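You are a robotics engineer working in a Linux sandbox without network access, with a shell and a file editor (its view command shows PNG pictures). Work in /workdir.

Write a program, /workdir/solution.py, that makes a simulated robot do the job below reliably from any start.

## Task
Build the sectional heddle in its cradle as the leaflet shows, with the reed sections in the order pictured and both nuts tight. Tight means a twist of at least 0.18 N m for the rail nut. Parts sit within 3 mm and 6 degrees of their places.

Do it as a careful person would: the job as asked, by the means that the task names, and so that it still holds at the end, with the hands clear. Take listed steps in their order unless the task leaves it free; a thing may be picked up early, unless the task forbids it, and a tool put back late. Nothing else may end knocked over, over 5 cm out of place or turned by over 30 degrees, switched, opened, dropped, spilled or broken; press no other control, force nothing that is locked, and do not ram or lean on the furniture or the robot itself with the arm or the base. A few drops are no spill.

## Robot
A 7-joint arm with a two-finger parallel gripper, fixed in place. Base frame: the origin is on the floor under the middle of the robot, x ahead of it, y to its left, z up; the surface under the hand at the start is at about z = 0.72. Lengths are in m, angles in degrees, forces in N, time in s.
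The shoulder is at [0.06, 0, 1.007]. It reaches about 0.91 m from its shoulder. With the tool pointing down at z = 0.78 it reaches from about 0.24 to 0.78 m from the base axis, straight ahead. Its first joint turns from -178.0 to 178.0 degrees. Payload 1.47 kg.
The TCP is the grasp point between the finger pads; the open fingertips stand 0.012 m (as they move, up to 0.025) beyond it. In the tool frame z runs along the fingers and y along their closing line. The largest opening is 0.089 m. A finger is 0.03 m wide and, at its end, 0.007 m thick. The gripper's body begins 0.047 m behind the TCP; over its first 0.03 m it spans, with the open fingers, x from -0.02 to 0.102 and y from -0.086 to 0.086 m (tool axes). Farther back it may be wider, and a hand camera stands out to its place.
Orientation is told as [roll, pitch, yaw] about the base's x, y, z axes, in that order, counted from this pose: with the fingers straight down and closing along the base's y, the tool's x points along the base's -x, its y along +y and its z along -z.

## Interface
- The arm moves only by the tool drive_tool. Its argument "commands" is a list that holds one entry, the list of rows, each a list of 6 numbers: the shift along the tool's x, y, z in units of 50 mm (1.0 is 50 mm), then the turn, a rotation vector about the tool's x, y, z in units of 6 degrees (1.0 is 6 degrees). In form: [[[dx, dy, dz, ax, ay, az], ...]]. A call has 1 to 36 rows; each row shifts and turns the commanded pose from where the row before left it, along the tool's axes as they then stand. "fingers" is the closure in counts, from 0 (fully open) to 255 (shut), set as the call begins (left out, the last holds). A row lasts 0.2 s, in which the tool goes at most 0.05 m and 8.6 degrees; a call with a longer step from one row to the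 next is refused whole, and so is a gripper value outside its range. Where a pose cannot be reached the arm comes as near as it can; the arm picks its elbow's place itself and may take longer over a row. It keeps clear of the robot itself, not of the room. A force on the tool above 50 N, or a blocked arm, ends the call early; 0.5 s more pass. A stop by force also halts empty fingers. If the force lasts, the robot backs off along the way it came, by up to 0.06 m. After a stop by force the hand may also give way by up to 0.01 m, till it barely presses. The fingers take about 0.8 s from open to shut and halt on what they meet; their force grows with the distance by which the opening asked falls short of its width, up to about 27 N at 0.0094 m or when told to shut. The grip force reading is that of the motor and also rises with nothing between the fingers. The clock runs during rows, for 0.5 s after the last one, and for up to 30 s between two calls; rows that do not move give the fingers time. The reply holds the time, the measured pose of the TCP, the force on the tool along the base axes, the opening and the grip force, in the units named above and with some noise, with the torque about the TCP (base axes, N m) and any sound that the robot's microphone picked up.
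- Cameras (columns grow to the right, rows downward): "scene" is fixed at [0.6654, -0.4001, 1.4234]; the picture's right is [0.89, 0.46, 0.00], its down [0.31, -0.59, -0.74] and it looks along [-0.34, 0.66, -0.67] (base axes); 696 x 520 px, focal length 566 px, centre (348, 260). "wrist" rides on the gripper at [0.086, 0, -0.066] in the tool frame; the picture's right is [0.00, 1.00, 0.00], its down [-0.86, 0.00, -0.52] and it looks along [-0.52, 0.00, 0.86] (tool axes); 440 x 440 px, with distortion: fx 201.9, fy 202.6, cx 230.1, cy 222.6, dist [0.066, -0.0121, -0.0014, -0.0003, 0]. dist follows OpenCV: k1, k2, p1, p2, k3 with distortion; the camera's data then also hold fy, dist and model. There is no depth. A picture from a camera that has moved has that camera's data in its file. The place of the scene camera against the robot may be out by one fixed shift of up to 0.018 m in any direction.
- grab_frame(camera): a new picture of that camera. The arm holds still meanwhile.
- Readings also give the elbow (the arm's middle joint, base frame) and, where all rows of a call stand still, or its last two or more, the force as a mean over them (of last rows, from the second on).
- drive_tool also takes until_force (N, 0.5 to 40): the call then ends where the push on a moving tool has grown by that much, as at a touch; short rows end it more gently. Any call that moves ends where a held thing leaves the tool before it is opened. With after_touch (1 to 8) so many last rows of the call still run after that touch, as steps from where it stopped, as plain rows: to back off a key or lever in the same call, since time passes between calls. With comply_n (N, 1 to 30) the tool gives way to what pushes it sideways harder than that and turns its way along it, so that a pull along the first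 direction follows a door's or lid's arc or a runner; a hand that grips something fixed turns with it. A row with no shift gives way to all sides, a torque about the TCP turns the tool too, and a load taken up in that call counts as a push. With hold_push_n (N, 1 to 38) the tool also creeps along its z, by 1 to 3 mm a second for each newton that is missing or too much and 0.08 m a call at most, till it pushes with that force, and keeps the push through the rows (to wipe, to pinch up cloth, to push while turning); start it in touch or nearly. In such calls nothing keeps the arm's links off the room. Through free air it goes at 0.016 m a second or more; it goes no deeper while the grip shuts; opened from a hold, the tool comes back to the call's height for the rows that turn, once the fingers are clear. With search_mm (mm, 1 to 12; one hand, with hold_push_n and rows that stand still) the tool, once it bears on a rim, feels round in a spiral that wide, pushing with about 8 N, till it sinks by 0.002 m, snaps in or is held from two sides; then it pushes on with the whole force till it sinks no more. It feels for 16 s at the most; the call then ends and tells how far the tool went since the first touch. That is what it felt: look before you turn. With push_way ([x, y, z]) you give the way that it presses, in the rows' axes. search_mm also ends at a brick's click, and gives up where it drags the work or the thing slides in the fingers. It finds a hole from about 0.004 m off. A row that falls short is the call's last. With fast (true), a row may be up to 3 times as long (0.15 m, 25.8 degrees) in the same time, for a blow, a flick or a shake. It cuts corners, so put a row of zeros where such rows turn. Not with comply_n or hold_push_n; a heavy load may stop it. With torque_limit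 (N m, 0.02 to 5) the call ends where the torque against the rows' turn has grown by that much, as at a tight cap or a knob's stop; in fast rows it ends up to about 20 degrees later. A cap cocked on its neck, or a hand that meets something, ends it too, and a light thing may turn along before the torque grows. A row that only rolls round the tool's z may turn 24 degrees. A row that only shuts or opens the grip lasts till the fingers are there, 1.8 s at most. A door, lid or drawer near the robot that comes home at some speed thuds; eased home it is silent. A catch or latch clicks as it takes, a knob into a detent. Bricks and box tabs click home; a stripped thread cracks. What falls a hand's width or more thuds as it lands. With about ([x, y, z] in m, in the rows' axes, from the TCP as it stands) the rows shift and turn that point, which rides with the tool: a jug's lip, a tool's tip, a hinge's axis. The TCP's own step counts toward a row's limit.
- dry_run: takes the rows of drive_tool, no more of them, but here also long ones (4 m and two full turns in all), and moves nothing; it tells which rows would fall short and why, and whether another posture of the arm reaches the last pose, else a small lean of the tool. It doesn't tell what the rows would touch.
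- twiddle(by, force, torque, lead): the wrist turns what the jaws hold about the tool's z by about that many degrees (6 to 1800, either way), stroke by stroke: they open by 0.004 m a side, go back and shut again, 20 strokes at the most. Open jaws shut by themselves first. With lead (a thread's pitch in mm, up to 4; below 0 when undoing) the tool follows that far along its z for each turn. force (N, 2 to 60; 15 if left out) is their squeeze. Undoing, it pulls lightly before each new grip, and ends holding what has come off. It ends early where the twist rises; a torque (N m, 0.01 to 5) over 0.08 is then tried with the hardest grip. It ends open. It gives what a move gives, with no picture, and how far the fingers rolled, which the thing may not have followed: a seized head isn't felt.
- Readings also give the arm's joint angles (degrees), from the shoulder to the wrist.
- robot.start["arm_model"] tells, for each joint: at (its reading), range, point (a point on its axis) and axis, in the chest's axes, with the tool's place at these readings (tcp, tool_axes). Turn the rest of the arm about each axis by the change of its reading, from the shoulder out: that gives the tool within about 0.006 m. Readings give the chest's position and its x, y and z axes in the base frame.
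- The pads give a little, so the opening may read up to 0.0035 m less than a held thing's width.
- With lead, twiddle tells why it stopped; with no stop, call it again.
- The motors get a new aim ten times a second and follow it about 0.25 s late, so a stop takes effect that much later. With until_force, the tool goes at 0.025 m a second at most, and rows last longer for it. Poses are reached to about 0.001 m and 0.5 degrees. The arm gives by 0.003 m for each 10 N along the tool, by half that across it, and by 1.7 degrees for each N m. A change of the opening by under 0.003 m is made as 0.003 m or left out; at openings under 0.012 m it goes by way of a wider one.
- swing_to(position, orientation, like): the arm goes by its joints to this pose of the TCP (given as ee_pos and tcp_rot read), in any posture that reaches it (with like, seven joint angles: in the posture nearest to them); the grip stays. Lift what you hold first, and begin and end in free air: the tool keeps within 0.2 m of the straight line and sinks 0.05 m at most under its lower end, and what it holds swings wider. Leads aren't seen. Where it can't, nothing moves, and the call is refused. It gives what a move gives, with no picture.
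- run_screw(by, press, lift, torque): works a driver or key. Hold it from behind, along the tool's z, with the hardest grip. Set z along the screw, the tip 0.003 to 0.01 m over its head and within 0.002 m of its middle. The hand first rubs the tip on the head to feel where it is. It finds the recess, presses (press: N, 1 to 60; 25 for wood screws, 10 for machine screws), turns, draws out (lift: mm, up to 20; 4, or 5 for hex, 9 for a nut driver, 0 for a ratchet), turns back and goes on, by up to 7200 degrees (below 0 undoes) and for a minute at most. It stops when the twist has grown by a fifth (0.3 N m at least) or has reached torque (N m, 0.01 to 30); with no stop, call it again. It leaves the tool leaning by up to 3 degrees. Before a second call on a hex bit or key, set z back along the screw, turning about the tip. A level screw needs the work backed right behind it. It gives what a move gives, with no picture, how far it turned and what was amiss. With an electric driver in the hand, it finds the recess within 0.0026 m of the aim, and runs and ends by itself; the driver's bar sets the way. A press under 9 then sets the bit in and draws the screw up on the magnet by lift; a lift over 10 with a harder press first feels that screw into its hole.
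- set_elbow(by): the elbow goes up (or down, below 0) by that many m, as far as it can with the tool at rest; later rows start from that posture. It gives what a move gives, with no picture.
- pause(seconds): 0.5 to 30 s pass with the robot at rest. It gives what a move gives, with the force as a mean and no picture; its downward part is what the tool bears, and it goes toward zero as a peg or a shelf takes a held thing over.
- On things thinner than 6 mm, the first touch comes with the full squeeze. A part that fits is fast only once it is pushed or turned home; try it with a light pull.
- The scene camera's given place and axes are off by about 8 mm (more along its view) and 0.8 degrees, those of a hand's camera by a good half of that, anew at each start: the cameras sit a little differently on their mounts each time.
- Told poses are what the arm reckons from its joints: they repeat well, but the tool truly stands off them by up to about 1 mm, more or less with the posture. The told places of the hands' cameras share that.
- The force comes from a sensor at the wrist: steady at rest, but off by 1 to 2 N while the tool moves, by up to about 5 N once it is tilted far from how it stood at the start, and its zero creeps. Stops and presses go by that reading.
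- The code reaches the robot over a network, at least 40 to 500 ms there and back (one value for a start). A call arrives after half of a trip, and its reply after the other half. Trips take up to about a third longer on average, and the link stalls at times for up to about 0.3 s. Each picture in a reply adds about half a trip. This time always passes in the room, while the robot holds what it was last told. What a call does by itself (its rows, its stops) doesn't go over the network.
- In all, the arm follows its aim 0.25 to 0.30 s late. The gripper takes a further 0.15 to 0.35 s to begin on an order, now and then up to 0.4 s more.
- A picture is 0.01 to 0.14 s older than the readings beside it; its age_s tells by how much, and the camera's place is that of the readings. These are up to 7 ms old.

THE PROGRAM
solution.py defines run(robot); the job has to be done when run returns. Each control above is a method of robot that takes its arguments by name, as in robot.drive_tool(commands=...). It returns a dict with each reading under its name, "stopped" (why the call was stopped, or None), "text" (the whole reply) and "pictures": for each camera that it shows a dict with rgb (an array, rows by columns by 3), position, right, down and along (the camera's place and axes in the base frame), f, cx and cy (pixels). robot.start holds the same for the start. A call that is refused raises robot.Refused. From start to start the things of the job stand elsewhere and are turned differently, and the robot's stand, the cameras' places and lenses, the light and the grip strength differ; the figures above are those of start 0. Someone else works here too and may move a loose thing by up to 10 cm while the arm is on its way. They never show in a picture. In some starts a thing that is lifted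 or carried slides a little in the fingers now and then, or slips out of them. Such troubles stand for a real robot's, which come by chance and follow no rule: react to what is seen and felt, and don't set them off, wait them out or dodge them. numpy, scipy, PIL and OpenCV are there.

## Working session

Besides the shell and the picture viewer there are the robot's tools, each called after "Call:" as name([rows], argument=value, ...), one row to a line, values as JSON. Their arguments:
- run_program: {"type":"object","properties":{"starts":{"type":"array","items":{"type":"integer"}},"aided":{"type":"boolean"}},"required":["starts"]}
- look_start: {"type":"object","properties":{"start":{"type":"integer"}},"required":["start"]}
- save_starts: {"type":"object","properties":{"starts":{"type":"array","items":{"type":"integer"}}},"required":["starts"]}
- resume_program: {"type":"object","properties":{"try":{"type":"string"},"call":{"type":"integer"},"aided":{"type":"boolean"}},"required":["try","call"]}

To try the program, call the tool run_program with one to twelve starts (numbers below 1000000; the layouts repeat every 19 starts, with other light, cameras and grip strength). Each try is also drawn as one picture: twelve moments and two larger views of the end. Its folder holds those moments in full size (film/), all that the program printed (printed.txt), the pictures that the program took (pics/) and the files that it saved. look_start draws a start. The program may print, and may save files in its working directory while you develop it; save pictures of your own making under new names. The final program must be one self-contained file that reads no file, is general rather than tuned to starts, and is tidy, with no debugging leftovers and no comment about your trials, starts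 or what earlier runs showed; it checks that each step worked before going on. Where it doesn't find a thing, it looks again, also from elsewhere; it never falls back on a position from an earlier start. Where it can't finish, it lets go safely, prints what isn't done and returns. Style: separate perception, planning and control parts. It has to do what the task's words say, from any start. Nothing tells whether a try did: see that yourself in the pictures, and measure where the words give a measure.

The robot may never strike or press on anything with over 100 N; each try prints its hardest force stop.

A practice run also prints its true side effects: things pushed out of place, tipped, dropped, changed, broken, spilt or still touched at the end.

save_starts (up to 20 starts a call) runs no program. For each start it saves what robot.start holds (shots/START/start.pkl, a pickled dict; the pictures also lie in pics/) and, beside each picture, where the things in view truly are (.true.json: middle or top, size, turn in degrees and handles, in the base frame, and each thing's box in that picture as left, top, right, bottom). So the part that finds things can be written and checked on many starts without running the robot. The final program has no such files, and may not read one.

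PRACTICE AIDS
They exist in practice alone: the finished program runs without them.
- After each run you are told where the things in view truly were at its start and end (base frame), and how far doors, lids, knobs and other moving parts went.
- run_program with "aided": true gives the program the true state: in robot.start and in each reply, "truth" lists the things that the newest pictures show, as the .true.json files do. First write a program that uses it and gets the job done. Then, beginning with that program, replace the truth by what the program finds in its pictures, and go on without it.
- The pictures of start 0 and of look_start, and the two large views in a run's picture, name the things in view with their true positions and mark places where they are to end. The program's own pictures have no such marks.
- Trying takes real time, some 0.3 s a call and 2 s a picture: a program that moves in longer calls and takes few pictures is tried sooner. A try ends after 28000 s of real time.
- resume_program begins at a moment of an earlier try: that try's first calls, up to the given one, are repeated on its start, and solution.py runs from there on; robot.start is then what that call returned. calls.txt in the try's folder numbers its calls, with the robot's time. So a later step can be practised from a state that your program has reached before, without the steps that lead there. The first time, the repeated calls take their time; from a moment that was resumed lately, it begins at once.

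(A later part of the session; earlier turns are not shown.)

```bash
cd /workdir && ls && wc -l src/*.py && ls runs | tail -30 && cat dev/build.py && cat dev/x_rec.py
```

```text
dev
pics
runs
shots
solution.py
src
src_v1
src_v2
src_v3
src_v4
start0
v
   133 src/a_head.py
   279 src/b_models.py
   430 src/c_vision.py
   384 src/d_scene.py
   551 src/e_plan.py
   393 src/f_control.py
   128 src/g_job.py
  2298 total
023_start42
023_start43
023_start45
023_start47
023_start50
023_start52
023_start55
023_start56
024_start0
025_start0
026_start3
027_start2
028_start2
029_start1
030_start5
031_start8
032_start1
033_start7
035_start58
035_start59
035_start62
035_start63
035_start65
035_start67
035_start68
035_start69
035_start70
035_start72
035_start73
035_start75
import sys,glob
src=''.join(open(f).read() for f in sorted(glob.glob('/workdir/src/*.py')))
if not sys.argv[1:]: src=''.join(l for l in src.splitlines(True) if not l.rstrip().endswith('# DEV'))
src=src.rstrip()+'\n'
for extra in sys.argv[1:]:
    src+='\n\n'+open(f'/workdir/dev/x_{extra}.py').read()
compile(src,'s','exec')
open('/workdir/solution.py','w').write(src)
print(len(src.splitlines()),'lines')
import pickle as _pk, time as _time, traceback as _tb
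np.set_printoptions(precision=2,suppress=True,linewidth=220)
CALLS=1300
class _Rec:
    def __init__(s,robot):
        s._r=robot; s.start=robot.start; s.Refused=robot.Refused; s.log=[('start',{},robot.start)]
    def __getattr__(s,name):
        f=getattr(s._r,name)
        def call(**k):
            if len(s.log)>CALLS: raise RuntimeError('call cap')
            try: r=f(**k)
            except s.Refused as e:
                s.log.append((name,k,str(e))); print('   REFUSED',name,e); raise
            s.log.append((name,k,r))
            if r.get('stopped'): print('   [%d] %s stopped: %s F=%s'%(len(s.log)-1,name,r['stopped'],r.get('wrist_force')))
            return r
        return call
_run=run
def run(robot):
    rec=_Rec(robot); globals()['REC']=rec
    t=_time.process_time()
    import io,contextlib
    out=io.StringIO()
    try:
        with contextlib.redirect_stdout(out): _run(rec)
    except Exception: print(_tb.format_exc()[-600:]); out.write(_tb.format_exc())
    open('out.txt','w').write(out.getvalue())
    print(' | '.join(l[:90] for l in out.getvalue().splitlines() if l.startswith(('Setback','The hed','Not done','Fitted'))))
    print('cpu',_time.process_time()-t,'calls',len(rec.log))
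    _pk.dump(rec.log,open('log.pkl','wb'))
```

```bash
cd /workdir && for s in 67 58 62 75; do echo == $s; ls -la runs/035_start$s | head -20; cat runs/035_start$s/printed.txt | tail -20; tail -12 runs/035_start$s/calls.txt; done
```

```text
== 67
total 1680
drwxr-xr-x  4 agent agent    4096 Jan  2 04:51 .
drwxr-xr-x 90 agent agent    4096 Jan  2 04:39 ..
-rw-r--r--  1 agent agent    7070 Jan  1  1970 calls.txt
drwxr-xr-x  2 agent agent    4096 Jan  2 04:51 film
-rw-r--r--  1 agent agent 1567413 Jan  1  1970 film.png
drwxr-xr-x  2 agent agent   12288 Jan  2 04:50 pics
-rw-r--r--  1 agent agent       0 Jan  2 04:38 printed.txt
-rw-r--r--  1 agent agent  117634 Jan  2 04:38 solution.py
303 603.3 s grab_frame
304 608.9 s drive_tool
305 610.1 s set_elbow
306 610.4 s grab_frame
307 614.2 s drive_tool
308 614.5 s grab_frame
309 618.8 s drive_tool
310 619.0 s grab_frame
311 623.3 s drive_tool
312 623.6 s grab_frame
313 628.8 s drive_tool
314 629.1 s grab_frame
== 58
total 1560
drwxr-xr-x  4 agent agent    4096 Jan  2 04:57 .
drwxr-xr-x 90 agent agent    4096 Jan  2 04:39 ..
-rw-r--r--  1 agent agent    7852 Jan  1  1970 calls.txt
drwxr-xr-x  2 agent agent    4096 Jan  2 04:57 film
-rw-r--r--  1 agent agent 1445849 Jan  1  1970 film.png
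drwxr-xr-x  2 agent agent   12288 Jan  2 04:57 pics
-rw-r--r--  1 agent agent       0 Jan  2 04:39 printed.txt
-rw-r--r--  1 agent agent  117634 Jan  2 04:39 solution.py
337 747.8 s grab_frame
338 753.7 s drive_tool
339 754.9 s set_elbow
340 755.4 s grab_frame
341 759.5 s drive_tool
342 759.9 s grab_frame
343 764.2 s drive_tool
344 764.6 s grab_frame
345 769.1 s drive_tool
346 769.5 s grab_frame
347 774.9 s drive_tool
348 775.3 s grab_frame
== 62
total 1752
drwxr-xr-x  4 agent agent    4096 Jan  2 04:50 .
drwxr-xr-x 90 agent agent    4096 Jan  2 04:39 ..
-rw-r--r--  1 agent agent    7389 Jan  1  1970 calls.txt
drwxr-xr-x  2 agent agent    4096 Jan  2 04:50 film
-rw-r--r--  1 agent agent 1639275 Jan  1  1970 film.png
drwxr-xr-x  2 agent agent   12288 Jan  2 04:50 pics
-rw-r--r--  1 agent agent       0 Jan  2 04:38 printed.txt
-rw-r--r--  1 agent agent  117634 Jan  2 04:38 solution.py
317 555.7 s drive_tool
318 555.8 s grab_frame
319 561.1 s drive_tool
320 561.2 s grab_frame
321 564.7 s drive_tool
322 564.8 s grab_frame
323 568.7 s drive_tool
324 568.8 s grab_frame
325 572.7 s drive_tool
326 572.8 s grab_frame
327 577.7 s drive_tool
328 577.8 s grab_frame
== 75
total 177448
drwxr-xr-x  4 agent agent      4096 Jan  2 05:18 .
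drwxr-xr-x 90 agent agent      4096 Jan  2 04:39 ..
-rw-r--r--  1 agent agent     18389 Jan  1  1970 calls.txt
drwxr-xr-x  2 agent agent      4096 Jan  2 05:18 film
-rw-r--r--  1 agent agent   1622725 Jan  1  1970 film.png
-rw-r--r--  1 agent agent 179846568 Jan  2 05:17 log.pkl
-rw-r--r--  1 agent agent     48507 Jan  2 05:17 out.txt
drwxr-xr-x  2 agent agent     24576 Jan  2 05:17 pics
-rw-r--r--  1 agent agent       906 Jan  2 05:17 printed.txt
-rw-r--r--  1 agent agent    117634 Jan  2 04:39 solution.py
Setback: the grooved rail does not go home. | Setback: the fingers met something on the way to the grooved rail. | Setback: the fingers met something on the way to the grooved rail. | Setback: the fingers met something on the way to the grooved rail. | Setback: the fingers met something on the way to the grooved rail. | Setback: the fingers met something on the way to the grooved rail. | Setback: the fingers met something on the way to the grooved rail. | Setback: the fingers met something on the way to the grooved rail. | Setback: the fingers met something on the way to the grooved rail. | Setback: the grooved rail did not stay in place. | Setback: the grooved rail is not where it was. | Setback: the grooved rail is not where it was. | Setback: the grooved rail is not where it was. | Setback: the grooved rail is not where it was. | Not done: grooved rail, nut, nut
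cpu 161.975432087 calls 794
782 1874.1 s grab_frame
783 1878.8 s drive_tool
784 1879.3 s grab_frame
785 1885.0 s drive_tool
786 1886.7 s set_elbow
787 1887.3 s grab_frame
788 1894.1 s drive_tool
789 1899.1 s drive_tool
790 1900.6 s set_elbow
791 1901.1 s grab_frame
792 1903.3 s drive_tool
793 1906.7 s drive_tool
```

```bash
cd /workdir && cat src/a_head.py src/b_models.py
```

```text
"""Builds the sectional heddle in its cradle, following the leaflet.

The file has five parts: geometry, part models, perception, planning and control; the job itself
comes last. Lengths are in metres and poses are 4 x 4 matrices in the robot's base frame.
"""
import collections
import contextlib
import functools
import itertools

import cv2
import numpy as np
from scipy import fft, ndimage
from scipy.optimize import least_squares, linear_sum_assignment
from scipy.spatial import ConvexHull, cKDTree
from scipy.spatial.transform import Rotation

MM = 0.001
DEG = np.pi / 180
inv = np.linalg.inv
norm = np.linalg.norm


# ======================================================================================
# Geometry
# ======================================================================================

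def frame(axes=None, origin=(0, 0, 0)):
    pose = np.eye(4)
    if axes is not None:
        pose[:3, :3] = axes
    pose[:3, 3] = origin
    return pose


def shift(x=0.0, y=0.0, z=0.0):
    return frame(origin=(x, y, z))


def turn(axis, angle):
    return frame(Rotation.from_euler(axis, angle).as_matrix())


def twist(vector):
    """The pose for a shift and a rotation vector."""
    return frame(Rotation.from_rotvec(vector[3:]).as_matrix(), vector[:3])


def untwist(pose):
    return np.r_[pose[:3, 3], Rotation.from_matrix(pose[:3, :3]).as_rotvec()]


def moved(pose, points):
    return np.asarray(points) @ pose[:3, :3].T + pose[:3, 3]


def unit(vectors):
    return vectors / np.maximum(norm(vectors, axis=-1, keepdims=True), 1e-12)


def wrap(angle):
    return (angle + np.pi) % (2 * np.pi) - np.pi


def heading(pose):
    return np.arctan2(pose[1, 0], pose[0, 0])


def lean(pose):
    return np.arccos(np.clip(pose[2, 2], -1, 1))


def upright(x, y, z, yaw=0.0):
    return shift(x, y, z) @ turn("z", yaw)


def levelled(pose):
    return upright(*pose[:3, 3], heading(pose))


def distance(a, b):
    return norm(a[:3, 3] - b[:3, 3])


def dome(step):
    """Turns that point the x axis level or upward, spread evenly."""
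    return [turn("z", yaw) @ turn("y", -rise) for rise in np.arange(0, np.pi / 2 + 1e-6, step)
            for yaw in np.linspace(0, 2 * np.pi, int(2 * np.pi * np.cos(rise) / step) + 1, False)]


class Solid:
    """A convex body, given by its corners."""

    def __init__(self, corners):
        self.corners = np.array(corners, float)
        self.planes = np.unique(ConvexHull(self.corners).equations.round(7), axis=0)
        self.middle = self.corners.mean(0)
        self.radius = norm(self.corners - self.middle, axis=1).max()

    def clearance(self, points):
        return (points @ self.planes[:, :3].T + self.planes[:, 3]).max(1)

    def hides(self, points, eye, margin):
        """Which of the points the body, grown by the margin, hides from the eye."""
        start = points @ self.planes[:, :3].T + self.planes[:, 3] - margin
        slope = (eye - points) @ self.planes[:, :3].T
        crossing = -start / np.where(np.abs(slope) < 1e-12, 1e-12, slope)
        enter = np.where(slope < 0, crossing, 0).max(1)
        leave = np.where(slope >= 0, crossing, 1).min(1)
        return np.maximum(enter, 0) < np.minimum(leave, 1)

    def skin(self, spacing=5 * MM):
        """Points along all lines between the corners."""
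        lines = [np.linspace(a, b, int(norm(b - a) / spacing) + 2)
                 for a, b in itertools.combinations(self.corners, 2)]
        return np.vstack(lines)

    def cloud(self, spacing=5 * MM):
        """Points all over the body's surface."""
        ranges = [np.linspace(a, b, int((b - a) / spacing) + 2) for a, b in zip(self.corners.min(0), self.corners.max(0))]
        grid = np.stack(np.meshgrid(*ranges), -1).reshape(-1, 3)
        depth = self.clearance(grid)
        return np.vstack([grid[(depth < 1e-6) & (depth > -spacing)], self.skin(spacing)])


def block(xs, ys, zs):
    return list(itertools.product(xs, ys, zs))


def span(half, middle=0.0):
    return middle - half, middle + half


# ======================================================================================
# Part models (origin under the middle of the part, x along it, z up)
# ======================================================================================

class Shape:
    """The edges that a camera sees of a part, and the solids that it consists of."""

    def __init__(self, spacing, is_round=False):
        self.spacing, self.is_round = spacing, is_round
        self.points, self.tangents = np.zeros((0, 3)), np.zeros((0, 3))
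        self.edge_ids, self.telling, self.faint = np.zeros(0, int), np.zeros(0, bool), np.zeros(0, bool)
        self.rods, self.solids = [], []

    def _add(self, points, tangents, telling, faint=False):
        self.faint = np.r_[self.faint, np.full(len(points), faint)]
        self.edge_ids = np.r_[self.edge_ids, np.full(len(points), len(self.points))]
        self.points = np.vstack([self.points, points])
        self.tangents = np.vstack([self.tangents, np.broadcast_to(tangents, points.shape)])
        self.telling = np.r_[self.telling, np.full(len(points), telling)]

    def line(self, a, b, telling=False, faint=False):
        """A search goes by the telling edges, which are level. Faint ones only show against other things."""
        a, b = np.array(a, float), np.array(b, float)
        count = max(4, int(norm(b - a) / self.spacing))
        inset = min(0.25, 1.5 * MM / norm(b - a))
        self._add(a + np.linspace(inset, 1 - inset, count)[:, None] * (b - a), unit(b - a), telling, faint)

    def outline(self, corners, z, telling=False):
        for a, b in zip(corners, corners[1:] + corners[:1]):
            self.line((*a, z), (*b, z), telling)

    def rectangle(self, xs, ys, z, telling=False):
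        self.outline([(xs[0], ys[0]), (xs[1], ys[0]), (xs[1], ys[1]), (xs[0], ys[1])], z, telling)

    def ring(self, x, radius, z, telling=False):
        angles = np.linspace(0, 2 * np.pi, max(16, int(2 * np.pi * radius / self.spacing)), False)
        cos, sin = np.cos(angles), np.sin(angles)
        self._add(np.c_[x + radius * cos, radius * sin, z + 0 * cos], np.c_[-sin, cos, 0 * cos], telling)

    def box(self, xs, ys, zs, telling=False):
        self.rectangle(xs, ys, zs[0])
        self.rectangle(xs, ys, zs[1], telling)
        for x, y in itertools.product(xs, ys):
            self.line((x, y, zs[0]), (x, y, zs[1]))
        self.solids.append(Solid(block(xs, ys, zs)))

    def rod(self, x, radius, zs):
        self.rods.append((np.array([x, 0, zs[0]]), np.array([x, 0, zs[1]]), radius))
        angles = np.arange(12) * np.pi / 6
        self.solids.append(Solid([(x + radius * np.cos(a), radius * np.sin(a), z) for a in angles for z in zs]))

    def edges_from(self, eye):
        """Points, tangents and edge numbers, with the outlines that the rods have from the eye."""
        shown = ~self.faint
        for point, index in zip(self.points[self.faint], np.flatnonzero(self.faint)):
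            behind = point + np.outer([0.3 * MM, 0.1], unit(point - eye))
            shown[index] = not any(solid.hides(behind[:1], behind[1], 0)[0] for solid in self.solids)
        points, tangents, ids = [self.points[shown]], [self.tangents[shown]], [self.edge_ids[shown]]
        for a, b, radius in self.rods:
            axis = unit(b - a)
            out = eye - a - (eye - a) @ axis * axis
            if norm(out) < 2 * radius:
                continue
            cos = radius / norm(out)
            spine = a + np.linspace(0.08, 0.92, max(3, int(norm(b - a) / self.spacing)))[:, None] * (b - a)
            for side in (-1, 1):
                points.append(spine + radius * (cos * unit(out) + side * np.sqrt(1 - cos ** 2) * np.cross(axis, unit(out))))
                tangents.append(np.broadcast_to(axis, spine.shape))
                ids.append(np.full(len(spine), -len(ids)))
        return np.vstack(points), np.vstack(tangents), np.concatenate(ids)

    def cloud(self):
        return np.vstack([solid.cloud() for solid in self.solids])

    def middle(self):
        return (self.cloud.min(0) + self.cloud.max(0)) / 2

    @property
    def ends(self):
        return np.outer(span(self.points[:, 0].max()), (1, 0, 0))

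    def core(self, count):
        """Points a little under the surface, spread over the whole part."""
        points = np.vstack([solid.middle + 0.7 * (solid.cloud() - solid.middle) for solid in self.solids])
        return points[np.random.default_rng(0).choice(len(points), count)]

    @property
    def flip(self):
        """The turn that swaps the part's top and bottom."""
        return shift(*self.middle) @ turn("x", np.pi) @ shift(*-self.middle)


CRADLE_FLOOR, CRADLE_WALL = 8 * MM, 13 * MM
RAIL_LENGTH, RAIL_WIDTH, STUDDED_HEIGHT, GROOVED_HEIGHT = 340 * MM, 26 * MM, 26 * MM, 22 * MM
STUD_X, STUD_TOP, STUD_RADIUS = 154 * MM, 139 * MM, 2.9 * MM
POCKET_XS = (np.arange(6) - 2.5) * 46 * MM
REED_WIDTH, REED_THICKNESS, REED_HEIGHT, TENON = 44 * MM, 8 * MM, 104 * MM, 15 * MM
POST_RADIUS, POST_HEIGHT, PEG_HEIGHT = 9 * MM, 78 * MM, 24 * MM
NUT_RADIUS, NUT_HEIGHT, NUT_BOSS = 13 * MM, 12 * MM, 3.5 * MM
RACK_HEIGHT, SLOT_FLOOR = 18 * MM, 3 * MM
SLOT_YS = (np.arange(4) - 1.5) * 75 * MM
LEAFLET_LEAN = 30 * DEG


def cradle_shape():
    shape = Shape(4 * MM)
    shape.box(span(182 * MM), span(35 * MM), (0, CRADLE_FLOOR), telling=True)
    zs = CRADLE_FLOOR, CRADLE_FLOOR + CRADLE_WALL
    tip, inner, outer, gap, side = np.array([141, 170.5, 180.6, 13.5, 23.7]) * MM
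    for s in (-1, 1):
        corners = [(s * tip, gap), (s * inner, gap), (s * inner, -gap), (s * tip, -gap),
                   (s * tip, -side), (s * outer, -side), (s * outer, side), (s * tip, side)]
        shape.outline(corners, zs[0])
        shape.outline(corners, zs[1], telling=True)
        shape.solids += [Solid(block((s * inner, s * outer), span(side), zs)),
                         Solid(block((s * tip, s * outer), (gap, side), zs)),
                         Solid(block((s * tip, s * outer), (-gap, -side), zs))]
    return shape


def studded_rail_shape():
    shape, chamfer = Shape(4 * MM), 4 * MM
    shape.box(span(RAIL_LENGTH / 2), span(RAIL_WIDTH / 2), (chamfer, STUDDED_HEIGHT), telling=True)
    shape.solids.append(Solid(block(span(RAIL_LENGTH / 2 - chamfer), span(RAIL_WIDTH / 2 - chamfer), (0, chamfer))))
    for x in span(STUD_X):
        shape.rod(x, STUD_RADIUS, (STUDDED_HEIGHT, STUD_TOP))
    for x in POCKET_XS:
        shape.rectangle(span(18.35 * MM, x), span(4.3 * MM), STUDDED_HEIGHT, telling=True)
    return shape


def grooved_rail_shape():
    shape = Shape(4 * MM)
    shape.box(span(RAIL_LENGTH / 2), span(RAIL_WIDTH / 2), (0, GROOVED_HEIGHT), telling=True)
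    for x in span(STUD_X):
        shape.ring(x, 3.4 * MM, GROOVED_HEIGHT, telling=True)
    return shape


def reed_shape():
    shape = Shape(2.5 * MM)
    xs, ys, ridge, tenon = span(REED_WIDTH / 2), span(REED_THICKNESS / 2), span(1.5 * MM), span(18 * MM)
    bar_top, head, bevel, chamfer = np.array([23, 85, 100, 2]) * MM
    for side, end in itertools.product((0, 1), (-1, 1)):
        shape.line((tenon[side], 4 * MM * end, chamfer), (tenon[side], 4 * MM * end, TENON))
        shape.line((xs[side], 4 * MM * end, TENON), (xs[side], 4 * MM * end, bar_top))
        shape.line((21 * MM * end, ys[side] / 2, bar_top), (21 * MM * end, ys[side] / 2, head))
        shape.line((xs[side], 4 * MM * end, head), (xs[side], 4 * MM * end, bevel))
        shape.line((xs[side], 2.2 * MM * end, head), (xs[side], 4 * MM * end, head))
        shape.line((xs[side], 4 * MM * end, bevel), (xs[side], ridge[1] * end, REED_HEIGHT))
    for side in (0, 1):
        for x, y, z in (tenon, ys, chamfer), (xs, ys, TENON), (xs, ys, bar_top), (xs, ys, bevel), (xs, ridge, REED_HEIGHT):
            shape.line((x[side], y[0], z), (x[side], y[1], z), telling=z >= bevel, faint=True)
        for y, z in (ys, bar_top), (ys, head), (ys, bevel), (ridge, REED_HEIGHT):
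            shape.line((xs[0], y[side], z), (xs[1], y[side], z), telling=z >= bevel)
    shape.solids = [Solid(block(tenon, ys, (chamfer, TENON)) + block(span(16.5 * MM), span(2.5 * MM), [0])),
                    Solid(block(xs, ys, (TENON, bar_top))),
                    Solid(block(span(21 * MM), span(2 * MM), (bar_top, head))),
                    Solid(block(xs, ys, (head, bevel)) + block(xs, ridge, [REED_HEIGHT]))]
    return shape


def round_shape(radius, bottom, top, face, bore):
    shape = Shape(2 * MM, is_round=True)
    shape.rod(0, radius, (bottom, top))
    shape.ring(0, radius, bottom)
    shape.ring(0, face, top, telling=True)
    shape.ring(0, bore, top, telling=True)
    return shape


def nut_shape():
    """The boss underneath is a thin-lipped funnel that leads to the bore."""
    shape, lip = round_shape(12.7 * MM, NUT_BOSS, NUT_HEIGHT, 12.5 * MM, 2.8 * MM), 7.4 * MM
    shape.rods.append((np.zeros(3), np.array([0, 0, NUT_BOSS]), lip))
    shape.solids += [Solid(block(span(0.3 * MM, x), span(0.3 * MM), (0, NUT_BOSS))) for x in span(lip - 1 * MM)]
    shape.ring(0, lip, 0)
    shape.ring(0, 2.8 * MM, NUT_BOSS)
    return shape


def rack_shape():
    shape = Shape(5 * MM)
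    shape.box(span(30 * MM), span(132.5 * MM), (0, RACK_HEIGHT), telling=True)
    return shape


def leaflet_shape():
    """The sheet, leaning back toward +y, and the space behind it."""
    shape, xs, top = Shape(5 * MM), span(0.225), 0.28
    shape.solids.append(Solid(block(xs, [-3 * MM], [0]) + block(xs, [top * np.tan(LEAFLET_LEAN) - 3 * MM], (0, top))))
    return shape


CRADLE, STUDDED_RAIL, GROOVED_RAIL = cradle_shape(), studded_rail_shape(), grooved_rail_shape()
REED, RACK, LEAFLET = reed_shape(), rack_shape(), leaflet_shape()
POST = round_shape(8.6 * MM, 0, POST_HEIGHT, 8.2 * MM, 3.2 * MM)
NUT = nut_shape()
PEG = round_shape(3 * MM, 0, PEG_HEIGHT, 3 * MM, 1 * MM)

FINGER_WIDTH, FULL_OPENING = 30 * MM, 89 * MM
TOOL_DOWN = frame(np.diag([-1.0, 1.0, -1.0]))
CAMERA_ON_TOOL = shift(0.0865, 0, -0.066) @ turn("y", -31.17 * DEG) @ turn("z", 90 * DEG)
HAND_BODY = [
    Solid(block(span(20 * MM), span(50 * MM), [-47 * MM]) + block(span(38 * MM), span(52 * MM), [-150 * MM])),
    Solid(block((-60 * MM, -30 * MM), span(18 * MM), (-122 * MM, -80 * MM))),
    Solid(block((-115 * MM, 115 * MM), span(60 * MM), (-290 * MM, -190 * MM))),
]
HAND_CAMERA = Solid(block((70 * MM, 112 * MM), span(15 * MM), (-100 * MM, -55 * MM)))


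def fingertip(gap):
    """How far the fingertips stand beyond the TCP at this opening."""
    return np.sqrt((53 * MM) ** 2 - (gap / 2 - 10 * MM) ** 2) - 27.5 * MM


def finger_solids(gap):
    tip, half, solids = fingertip(gap), gap / 2, []
    knuckle = 53 * MM + 0.39 * gap
    for s in (-1, 1):
        solids.append(Solid(block(span(FINGER_WIDTH / 2), (s * half, s * (half + 7 * MM)), (tip - 42 * MM, tip))))
        solids.append(Solid(block(span(10 * MM), (s * half, s * (half + 14 * MM)), (tip - 50 * MM, tip - 8 * MM))))
        solids.append(Solid(block(span(15 * MM), (s * half, s * (half + 16 * MM)), [tip - 36 * MM])
                            + block(span(15 * MM), [s * half / 2], [-50 * MM])
                            + block(span(8 * MM), [s * knuckle], (-36 * MM - 0.25 * gap, -75 * MM))))
    return solids


@functools.lru_cache(maxsize=None)
def hand_cloud(gap):
    return np.vstack([solid.cloud() for solid in finger_solids(gap) + [HAND_CAMERA]]
                     + [solid.cloud(8 * MM) for solid in HAND_BODY])


class Part:
    """A thing and its pose: in the base frame, or in the tool frame while it is held."""

    def __init__(self, name, shape, pose):
        self.name, self.shape, self.pose = name, shape, pose
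        self.held = self.tight = False
        self.tint = None

    @property
    def standing(self):
        return lean(self.pose) < 4 * DEG

    @property
    def centre(self):
        return moved(self.pose, self.shape.middle)

    def pose_in(self, view):
        return view.tool @ self.pose if self.held else self.pose


class Seat:
    """Where a part belongs: its pose on a base, and over what height the base guides it there."""

    def __init__(self, name, shape, base, on_base, guided=0.0):
        self.name, self.shape, self.base, self.on_base, self.guided = name, shape, base, on_base, guided

    @property
    def pose(self):
        return self.base.pose @ self.on_base

    @property
    def reached(self):
        """How far the hand brings the part: a nut only as far as its thread."""
        return self.pose @ shift(z=self.guided / 2 * (self.shape is NUT))

    def takes(self, part):
        """Whether the part sits here; a nut may still be on its way down the thread."""
        offset = inv(self.pose) @ part.pose
        height = self.guided - 3 * MM if part.shape is NUT else 3 * MM
        return (part.name == self.name and not part.held and norm(offset[:2, 3]) < 3 * MM
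                and -3 * MM < offset[2, 3] < height and lean(offset) < 2.5 * DEG)
```

```bash
cd /workdir && cat src/c_vision.py
```

```text
# ======================================================================================
# Perception: pictures, edge search and edge fit
# ======================================================================================

class Camera:
    """Holds how a camera truly sits, relative to its told pose."""

    def __init__(self, on_hand):
        self.on_hand, self.error = on_hand, np.eye(4)


class View:
    """One picture, with the poses of its camera and of the hand."""

    def __init__(self, picture, camera, gap, tool=None):
        self.rgb, self.camera = np.asarray(picture["rgb"], np.uint8), camera
        axes = np.array([picture["right"], picture["down"], picture["along"]]).T
        self.told = frame(Rotation.from_matrix(axes).as_matrix(), picture["position"])
        self.tool = self.told @ inv(CAMERA_ON_TOOL) if camera.on_hand else tool
        self.focal = np.array([picture["f"], picture.get("fy", picture["f"])])
        self.centre = np.array([picture["cx"], picture["cy"]]) - 0.5
        self.lens = np.array(picture.get("dist", np.zeros(5)), float)
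        self.size = np.array(self.rgb.shape[1::-1])
        self.hand = finger_solids(gap) + (HAND_BODY[:1] if camera.on_hand else HAND_BODY + [HAND_CAMERA])
        lab = cv2.cvtColor(self.rgb.astype(np.float32) / 255, cv2.COLOR_RGB2Lab)
        self.lab = cv2.GaussianBlur(lab, (0, 0), 0.6)

    @property
    def pose(self):
        return self.told @ self.camera.error

    def pixels(self, points):
        """Where points given in the camera's own frame fall in the picture."""
        flat = np.clip(points[..., :2] / np.maximum(points[..., 2:], 1e-4), -1.45, 1.45)
        x, y = flat[..., 0], flat[..., 1]
        k1, k2, p1, p2, k3 = self.lens.tolist()
        r2 = x * x + y * y
        gain = 1 + r2 * (k1 + r2 * (k2 + r2 * k3))
        bent = np.stack([x * gain + 2 * p1 * x * y + p2 * (r2 + 2 * x * x),
                         y * gain + 2 * p2 * x * y + p1 * (r2 + 2 * y * y)], -1)
        return bent * self.focal + self.centre

    def project(self, points):
        return self.pixels(moved(inv(self.pose), points))

    def rays(self, pixels):
        matrix = np.array([[self.focal[0], 0, self.centre[0]], [0, self.focal[1], self.centre[1]], [0, 0, 1]])
        flat = cv2.undistortPointsIter(np.array(pixels, float)[:, None], matrix, self.lens, None, None, (3, 20, 1e-9))
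        return unit(np.c_[flat[:, 0], np.ones(len(flat))])

    def inside(self, pixels, border=4):
        return ((pixels >= border) & (pixels <= self.size - 1 - border)).all(-1)

    def edges(self):
        field = edge_field(self.lab, 2).astype(np.complex64)
        return np.dstack([field.real, field.imag])

    def edge_match(self, pixels, normals):
        """From 0 to 1, how clearly edges with these normals run through the pixels."""
        found, doubled = sample(self.edges, pixels), (normals @ [1, 1j]) ** 2
        return np.maximum(found[..., 0] * doubled.real + found[..., 1] * doubled.imag, 0)

    def open_area(self):
        """A picture that is 1 where the hand does not block the view."""
        mask = np.ones(self.rgb.shape[:2], np.uint8)
        for solid in self.hand:
            points = moved(inv(self.pose) @ self.tool, solid.skin(15 * MM))
            points = points[points[:, 2] > 5 * MM]
            if len(points) > 2:
                cv2.fillConvexPoly(mask, cv2.convexHull(self.pixels(points).round().astype(np.int32)), 0)
        return cv2.erode(mask, np.ones((9, 9), np.uint8))

    def hidden(self, points, parts, own=None):
        """Which of the points (base frame) lie behind the hand or one of the parts."""
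        bodies = [(self.tool, self.hand, 0.7 * MM)]
        bodies += [(part.pose_in(self), part.shape.solids, -0.1 * MM if part is own else 0.5 * MM) for part in parts]
        hidden = np.zeros(len(points), bool)
        for pose, solids, margin in bodies:
            local, eye = moved(inv(pose), points), moved(inv(pose), self.pose[:3, 3])
            sight = unit(local - eye)
            for solid in solids:
                reach = solid.middle - eye
                near = ~hidden & (reach @ reach - (sight @ reach) ** 2 < (solid.radius + 2 * MM) ** 2)
                if near.any():
                    hidden[near] = solid.hides(local[near], eye, margin)
        return hidden


def sample(image, pixels):
    pixels = np.asarray(pixels, np.float32)
    return cv2.remap(image, pixels[..., 0], pixels[..., 1], cv2.INTER_LINEAR, borderMode=cv2.BORDER_REPLICATE)


def edge_field(lab, floor):
    """Edge strength (0 to 1) as the size of a complex number whose angle is twice that of the edge's normal."""
    slope = cv2.Sobel(lab, cv2.CV_32F, 1, 0, scale=1 / 8) + 1j * cv2.Sobel(lab, cv2.CV_32F, 0, 1, scale=1 / 8)
    return (slope ** 2).sum(2) / ((np.abs(slope) ** 2).sum(2) + floor ** 2)


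def balanced(tangents, weights):
    """Weights that add up to 1 and keep a part's long edges from drowning out its short ones."""
    ways = np.abs(tangents).argmax(1)
    weights = weights / np.sqrt(np.bincount(ways, weights)[ways] + 5)
    return weights / weights.sum()


def draw_by(weights, count):
    """Evenly spread indices, each as often as its weight asks."""
    return np.searchsorted(np.cumsum(weights), (np.arange(count) + 0.5) / count * weights.sum())


class TableMap:
    """Edges that several views agree on, in level planes over a stretch of the table."""

    def __init__(self, views, origin, half_size, cell=2 * MM):
        self.views, self.origin, self.cell = views, origin, cell
        self.low = -np.array(half_size)
        self.xs, self.ys = np.meshgrid(*[np.arange(-half, half, cell) for half in half_size])
        self.padded = [fft.next_fast_len(n + int(0.2 / cell)) for n in self.xs.shape]
        self.masks, self.spectra = [view.open_area() for view in views], {}

    def _spectrum(self, z):
        if z not in self.spectra:
            total, weights = 0, 0.5 if len(self.views) > 1 else 1e-3
            points = np.dstack([self.xs, self.ys, np.full(self.xs.shape, z)])
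            for view, mask in zip(self.views, self.masks):
                pixels = view.pixels(moved(inv(view.pose) @ self.origin, points))
                du, dv = np.gradient(pixels, axis=1), np.gradient(pixels, axis=0)
                detail = np.abs(du[..., 0] * dv[..., 1] - du[..., 1] * dv[..., 0]) / np.maximum(
                    np.maximum(norm(du, axis=2), norm(dv, axis=2)), 1e-6)
                weight = np.minimum(detail / self.cell * 2 * MM, 1.2) ** 2 * view.inside(pixels) * sample(mask, pixels)
                total, weights = total + weight * edge_field(sample(view.lab, pixels), 2.5), weights + weight
            self.spectra[z] = fft.fft2((total / weights).astype(np.complex64), self.padded)
        return self.spectra[z]

    def search(self, shape, base=0.0, count=6):
        """The likeliest poses of a part that stands at this height over the table, the best first."""
        points, tangents = shape.points[shape.telling], shape.tangents[shape.telling]
        spots = (points[:, 0] + 1j * points[:, 1]) / self.cell
        normals = -(tangents[:, 0] + 1j * tangents[:, 1]) ** 2 * balanced(tangents, np.ones(len(points)))
        levels = (points[:, 2] + base).round(4)
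        yaws = [0.0] if shape.is_round else np.linspace(0, np.pi, int(np.pi * np.abs(spots).max() / 1.2), False)
        best, best_yaw = np.full(self.xs.shape, -1.0), np.zeros(self.xs.shape)
        for yaw in yaws:
            spin, product = np.exp(1j * yaw), 0
            for z in np.unique(levels):
                at, pattern = spots[levels == z] * spin, np.zeros(self.padded, np.complex64)
                np.add.at(pattern, (at.imag.round().astype(int), at.real.round().astype(int)),
                          normals[levels == z] * spin ** 2)
                product = product + self._spectrum(z) * np.conj(fft.fft2(pattern))
            score = fft.ifft2(product).real[:best.shape[0], :best.shape[1]]
            best_yaw[score > best] = yaw
            best = np.maximum(best, score)
        found = []
        for _ in range(count):
            i = np.unravel_index(best.argmax(), best.shape)
            found.append(self.origin @ upright(self.xs[i], self.ys[i], base, best_yaw[i]))
            best[np.hypot(self.xs - self.xs[i], self.ys - self.ys[i]) < 15 * MM] = -1
        return found


def tints(lab):
    """Lab's a and b relative to the brightness, which light and shade hardly change."""
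    return 100 * lab[..., 1:] / (lab[..., :1] + 16)


def likeness(tint, wanted):
    return np.exp(-0.5 * (((tint - np.array(wanted)) / (6, 11)) ** 2).sum(-1))


class SpaceMap:
    """Edges and colours that several views agree on, in the free space over the table."""

    CELL, SIZE, LEVELS = 3 * MM, (48, 150, 347), 11
    WAYS = np.array([way[:3, 0] for way in dome(22 * DEG) if way[2, 0] > 0 or way[1, 0] >= 0], np.float32)

    def __init__(self, views, origin, parts):
        self.origin = origin @ shift(-0.52, -0.24, 0)
        self.places = (np.indices(self.SIZE, np.float32)[::-1] * self.CELL).reshape(3, -1).T
        self.free = self._free_cells(parts)
        self.sights, self.weights = [], np.full(len(self.places), 0.7, np.float32)
        tensor, (i, j) = np.zeros((len(self.places), 6), np.float32), np.triu_indices(3)
        for view in views:
            to_camera = (inv(view.pose) @ self.origin).astype(np.float32)
            points = moved(to_camera, self.places)
            near = np.flatnonzero((np.abs(points[:, :2]).max(1) < 1.1 * points[:, 2]) & (norm(points, axis=1) < 0.45))
            points, pixels = points[near], view.pixels(points[near])
            u, v = np.clip(pixels.round(), 0, view.size - 1).astype(np.int16).T
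            weight = view.inside(pixels) * view.open_area()[v, u] * np.minimum(0.22 / norm(points, axis=1), 1) ** 2
            field = edge_field(cv2.GaussianBlur(view.lab, (0, 0), 1), 2).astype(np.complex64)
            flat = (points[:, :1] + 1j * points[:, 1:2]) / points[:, 2:]
            across = (to_camera[0, :3] + 1j * to_camera[1, :3] - flat * to_camera[2, :3]) / np.sqrt(1 + abs(flat) ** 2 / 2)
            tensor[near] -= ((weight * field[v, u].conj())[:, None] * across[:, i] * across[:, j]).real
            self.weights[near] += weight
            self.sights.append((view, near.astype(np.int32), u, v, weight))
        tensor *= np.where(i == j, 1, 2).astype(np.float32)
        self.edges = [self._marks(9 * tensor @ (way[i] * way[j])) for way in self.WAYS]

    def _free_cells(self, parts):
        free, numbers = np.ones(len(self.places), bool), np.arange(len(self.places)).reshape(self.SIZE)
        for part in parts:
            pose = inv(self.origin) @ part.pose
            for solid in part.shape.solids:
                corners = np.maximum(moved(pose, solid.corners)[:, ::-1] / self.CELL, 1).astype(int)
                near = numbers[tuple(map(slice, corners.min(0) - 1, corners.max(0) + 3))].ravel()
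                free[near[solid.clearance(moved(inv(pose), self.places[near])) < 2 * MM]] = False
        return free

    def _marks(self, sums):
        """Marks from 0 to 4; each cell takes the best one next to it."""
        marks = np.clip(self.free * sums / self.weights, 0, 4).astype(np.uint8)
        return ndimage.maximum_filter(marks.reshape(self.SIZE), 2).ravel()

    def _colour(self, tint):
        sums = np.zeros(len(self.places), np.float32)
        for view, near, u, v, weight in self.sights:
            sums[near] += weight * likeness(tints(view.lab), tint)[v, u]
        return self._marks(8 * sums)

    def search(self, shape, tint, attitudes, count=12):
        """The likeliest poses of a part that rests on or just over the table in one of these attitudes."""
        sides = [shape.edges_from(eye) for eye in np.eye(3)[:2]]
        points, tangents = (np.vstack([side[k] for side in sides]) for k in (0, 1))
        chosen = draw_by(balanced(tangents, np.ones(len(points))), 43)
        points, tangents, colour = np.vstack([points[chosen], shape.core(20)]), tangents[chosen], self._colour(tint)
        strides = np.array([1, self.SIZE[2], self.SIZE[1] * self.SIZE[2]])
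        length = self.LEVELS * strides[2]
        best, which, starts = np.zeros(length, np.uint8), np.zeros(length, int), []
        for number, attitude in enumerate(attitudes):
            starts.append(shift(*-moved(attitude, points).min(0)) @ attitude)
            cells = (moved(starts[-1], points) / self.CELL + 0.5).astype(int)
            cells[:, 2] = np.minimum(cells[:, 2], self.SIZE[0] - self.LEVELS - 2)
            layers = [self.edges[way] for way in np.abs(tangents @ attitude[:3, :3].T @ self.WAYS.T).argmax(1)]
            score = np.zeros(length, np.uint8)
            for first, layer in itertools.zip_longest(cells @ strides, layers, fillvalue=colour):
                score += layer[first:first + length]
            better = np.flatnonzero(score > best)
            best[better], which[better] = score[better], number
        found = []
        for cell in np.argsort(~best, kind="stable")[:5000]:
            pose = self.origin @ shift(*self.places[cell] - self.CELL / 2) @ starts[which[cell]]
            if len(found) < count and all(norm(moved(pose - other, shape.middle)) > 7 * MM for other in found):
                found.append(pose)
        return found


class Outline:
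    """The edge points of one part that one view should show."""

    def __init__(self, part, view, parts):
        self.part, self.view = part, view
        pose = part.pose_in(view)
        self.points, self.tangents, self.ids = part.shape.edges_from(moved(inv(pose), view.pose[:3, 3]))
        pixels, normals, gain = self.drawn()
        keep = view.inside(pixels) & (gain * part.shape.spacing > 0.5)
        keep[keep] = ~view.hidden(moved(pose, self.points[keep]), {part, *parts}, part)
        self.points, self.tangents, self.ids = self.points[keep], self.tangents[keep], self.ids[keep]
        pixels, normals = pixels[keep], normals[keep]
        self.weights = np.minimum(gain[keep] * part.shape.spacing / 3, 1)
        if len(pixels):
            i, j = cKDTree(pixels).query_pairs(5, output_type="ndarray").T
            apart = np.abs(((pixels[i] - pixels[j]) * normals[i]).sum(1))
            crowded = ((self.ids[i] != self.ids[j]) & (apart > 0.4) & (apart < 2.2)
                       & (np.abs((normals[i] * normals[j]).sum(1)) > 0.9))
            self.weights[np.unique(np.r_[i[crowded], j[crowded]])] *= 0.25

    def in_camera(self):
        return inv(self.view.pose) @ self.part.pose_in(self.view)

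    def drawn(self):
        """Pixels, normals and pixels per metre along the edge."""
        pose = self.in_camera()
        pixels = self.view.pixels(moved(pose, self.points))
        along = (self.view.pixels(moved(pose, self.points + 1e-4 * self.tangents)) - pixels) / 1e-4
        return pixels, unit(along) @ [[0, 1], [-1, 0]], norm(along, axis=1)

    def measure(self, reach):
        """For each point: how many pixels off the nearest good edge lies, and its contrast (0 for none)."""
        pixels, normals, _ = self.drawn()
        steps = np.arange(-np.ceil(4 * reach + 3), np.ceil(4 * reach + 3) + 1) / 2
        across = pixels[:, None] + steps[None, :, None] * normals[:, None]
        along = (normals @ [[0, -1], [1, 0]])[:, None]
        before, middle, after = (sample(self.view.lab, across + k * along) for k in (-1, 0, 1))
        profile = (before + middle + after) / 3
        slope = norm(profile[:, 2:] - profile[:, :-2], axis=2)
        askew = norm(after - before, axis=2)[:, 2:-2] / 2
        left, peak, right = slope[:, :-2], slope[:, 1:-1], slope[:, 2:]
        offsets = steps[2:-2] + 0.25 * (right - left) / np.maximum(2 * peak - left - right, 1e-6)
        real = (peak > left) & (peak >= right) & (peak > 1.2) & (askew < 0.7 * peak)
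        merit = real * peak / (peak + 6) * np.exp(-0.5 * np.minimum((offsets / reach) ** 2, 50))
        pick = np.arange(len(pixels)), merit.argmax(1)
        return np.where(real[pick], offsets[pick], 0), peak[pick] * real[pick]

    def slopes(self):
        """How the points move along their normals with the part's pose, and with the camera's."""
        pose = self.in_camera()
        points = moved(pose, self.points)
        pixels, normals, _ = self.drawn()
        by_camera = np.stack([((self.view.pixels(points + step) - pixels) * normals).sum(1)
                              for step in np.eye(3) * 1e-5], 1) / 1e-5
        by_part = by_camera @ pose[:3, :3]
        return np.c_[by_part, np.cross(self.points, by_part)], -np.c_[by_camera, np.cross(points, by_camera)]


def outlines(part, views, parts):
    return [outline for outline in (Outline(part, view, parts) for view in views) if len(outline.points) > 3]


def support(part, views, parts):
    """The share of a part's outline that the pictures bear out; 0 if too little of it is in sight."""
    seen = outlines(part, views, parts)
    if sum(outline.weights.sum() for outline in seen) < 10:
        return 0.0
    offsets, contrast = np.hstack([outline.measure(1.0) for outline in seen])
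    weights = balanced(np.vstack([o.tangents for o in seen]), np.concatenate([o.weights for o in seen]))
    return weights @ ((np.abs(offsets) < 1.0) & (contrast > 2))


def fit(leeway, views, parts, reaches=(3, 2, 1.5, 1, 1, 0.8), also=()):
    """Moves parts and cameras till the outlines lie on the pictures' edges.

    leeway maps each part or camera that may move to the spread allowed in its six freedoms: in level axes
    for a part, or in the tool's while it is held. The parts in also are matched but stay put."""
    free = list(leeway)
    slot = {thing: slice(6 * k, 6 * k + 6) for k, thing in enumerate(free)}
    stiffness = np.zeros((6 * len(free), 6 * len(free)))
    for thing in free:
        axes = np.eye(4) if isinstance(thing, Camera) else thing.pose if thing.held else inv(levelled(thing.pose)) @ thing.pose
        root = np.kron(np.eye(2), axes[:3, :3]) / leeway[thing][:, None]
        stiffness[slot[thing], slot[thing]] = root.T @ root
    travelled = np.zeros(6 * len(free))
    for number, reach in enumerate(reaches):
        if number % 3 == 0:
            seen = [o for part in [*free, *also] if isinstance(part, Part) for o in outlines(part, views, parts)]
        normal, pull = stiffness.copy(), -stiffness @ travelled
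        for outline in seen:
            offsets, contrast = outline.measure(reach)
            weights = outline.weights * contrast / (contrast + 4) / (1 + (offsets / (0.5 * reach)) ** 2) ** 2 / 0.5 ** 2
            slopes = np.zeros((len(offsets), len(travelled)))
            for thing, slope in zip((outline.part, outline.view.camera), outline.slopes()):
                if thing in slot:
                    slopes[:, slot[thing]] = slope
            normal += slopes.T @ (weights[:, None] * slopes)
            pull += slopes.T @ (weights * offsets)
        step = np.linalg.solve(normal, pull)
        travelled += step
        for thing in free:
            if isinstance(thing, Part):
                thing.pose = thing.pose @ twist(step[slot[thing]])
            else:
                thing.error = thing.error @ twist(step[slot[thing]])


def shake(part, views, parts):
    """Tries random poses in a shrinking range, which gets a rough pose past the wrong edges."""
    random, pivot, tries = np.random.default_rng(0), part.shape.middle, 600
    levers = np.array([norm(np.delete(part.shape.cloud - pivot, k, 1), axis=1).max() for k in range(3)])
    spread = np.r_[np.full(3, 2.5 * MM), 4 * MM / levers * (1, 1, 1e-6 if part.shape.is_round else 1)]
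    for scale in 0.75 ** np.arange(7):
        steps = random.normal(size=(tries, 6)) * spread * scale * (np.arange(tries) > 0)[:, None]
        spins, scores = Rotation.from_rotvec(steps[:, 3:]).as_matrix(), np.zeros(tries)
        shifts = steps[:, :3] + pivot - spins @ pivot
        seen = outlines(part, views, parts)
        if not seen:
            return
        weights = balanced(np.vstack([o.tangents for o in seen]), np.concatenate([o.weights for o in seen]))
        shares = np.bincount(draw_by(weights, 400), minlength=len(weights))
        for outline, share in zip(seen, np.split(shares, np.cumsum([len(o.points) for o in seen]))):
            if share.any():
                points = outline.points[share > 0] @ spins.transpose(0, 2, 1) + shifts[:, None]
                pixels = outline.view.pixels(moved(outline.in_camera(), points).astype(np.float32))
                scores += outline.view.edge_match(pixels, outline.drawn()[1][share > 0]) @ share[share > 0]
        part.pose = part.pose @ frame(spins[scores.argmax()], shifts[scores.argmax()])
    fit({part: spread / 2}, views, parts, reaches=(1.5, 1, 1))


def spreads(x, y, z, roll, pitch, yaw):
    """Six spreads from millimetres and degrees."""
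    return np.array([x * MM, y * MM, z * MM, roll * DEG, pitch * DEG, yaw * DEG])


CAMERA_LEEWAY = spreads(10, 10, 20, 1, 1, 1)


def match_features(views):
    """For pairs of views: the two views and the rays, in each camera's frame, to features that both show."""
    sift, matcher, features = cv2.SIFT_create(contrastThreshold=0.02), cv2.BFMatcher(), []
    for view in views:
        keys, codes = sift.detectAndCompute(cv2.cvtColor(view.rgb, cv2.COLOR_RGB2GRAY),
                                            cv2.erode(view.open_area(), np.ones((31, 31), np.uint8)))
        if len(keys) > 10:
            features.append((view, view.rays(np.array([key.pt for key in keys]) - 0.25), codes))
    matches = []
    for (a, rays_a, codes_a), (b, rays_b, codes_b) in itertools.combinations(features, 2):
        good = [m for m, rival in matcher.knnMatch(codes_a, codes_b, k=2) if m.distance < 0.75 * rival.distance]
        if good and distance(a.told, b.told) > 30 * MM:
            matches.append((a, b, rays_a[[m.queryIdx for m in good]], rays_b[[m.trainIdx for m in good]]))
    return matches


def calibrate(camera, matches):
    """Finds how the hand's camera sits from how features move between views."""
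    def misses(vector):
        error, rows = twist(vector), [vector / CAMERA_LEEWAY * 0.3]
        for a, b, rays_a, rays_b in matches:
            motion = inv(a.told @ error) @ b.told @ error
            turned, base = rays_b @ motion[:3, :3].T, unit(motion[:3, 3])
            plane_a, plane_b = np.cross(base, rays_a), np.cross(base, turned)
            rows.append(a.focal[0] * (plane_a * turned).sum(1) / np.sqrt((plane_a ** 2 + plane_b ** 2).sum(1)))
        return np.concatenate(rows)

    vector = np.zeros(6)
    for scale in (3, 1, 0.4):
        vector = least_squares(misses, vector, loss="cauchy", f_scale=scale, x_scale=0.01).x
    camera.error = twist(vector)


def triangulate(matches):
    """The places (base frame) of the matched features whose rays meet."""
    points = [np.zeros((0, 3))]
    for a, b, rays_a, rays_b in matches:
        rays_a, rays_b = rays_a @ a.pose[:3, :3].T, rays_b @ b.pose[:3, :3].T
        base, normals = (b.pose - a.pose)[:3, 3], np.cross(rays_a, rays_b)
        ranges = (np.cross(base, rays_b) * normals).sum(1) / np.maximum((normals ** 2).sum(1), 1e-9)
        good = (norm(normals, axis=1) > 0.12) & (np.abs(unit(normals) @ base) < 1.5 * MM) & (ranges > 0)
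        points.append((a.pose[:3, 3] + ranges[:, None] * rays_a)[good])
    return np.vstack(points)
```

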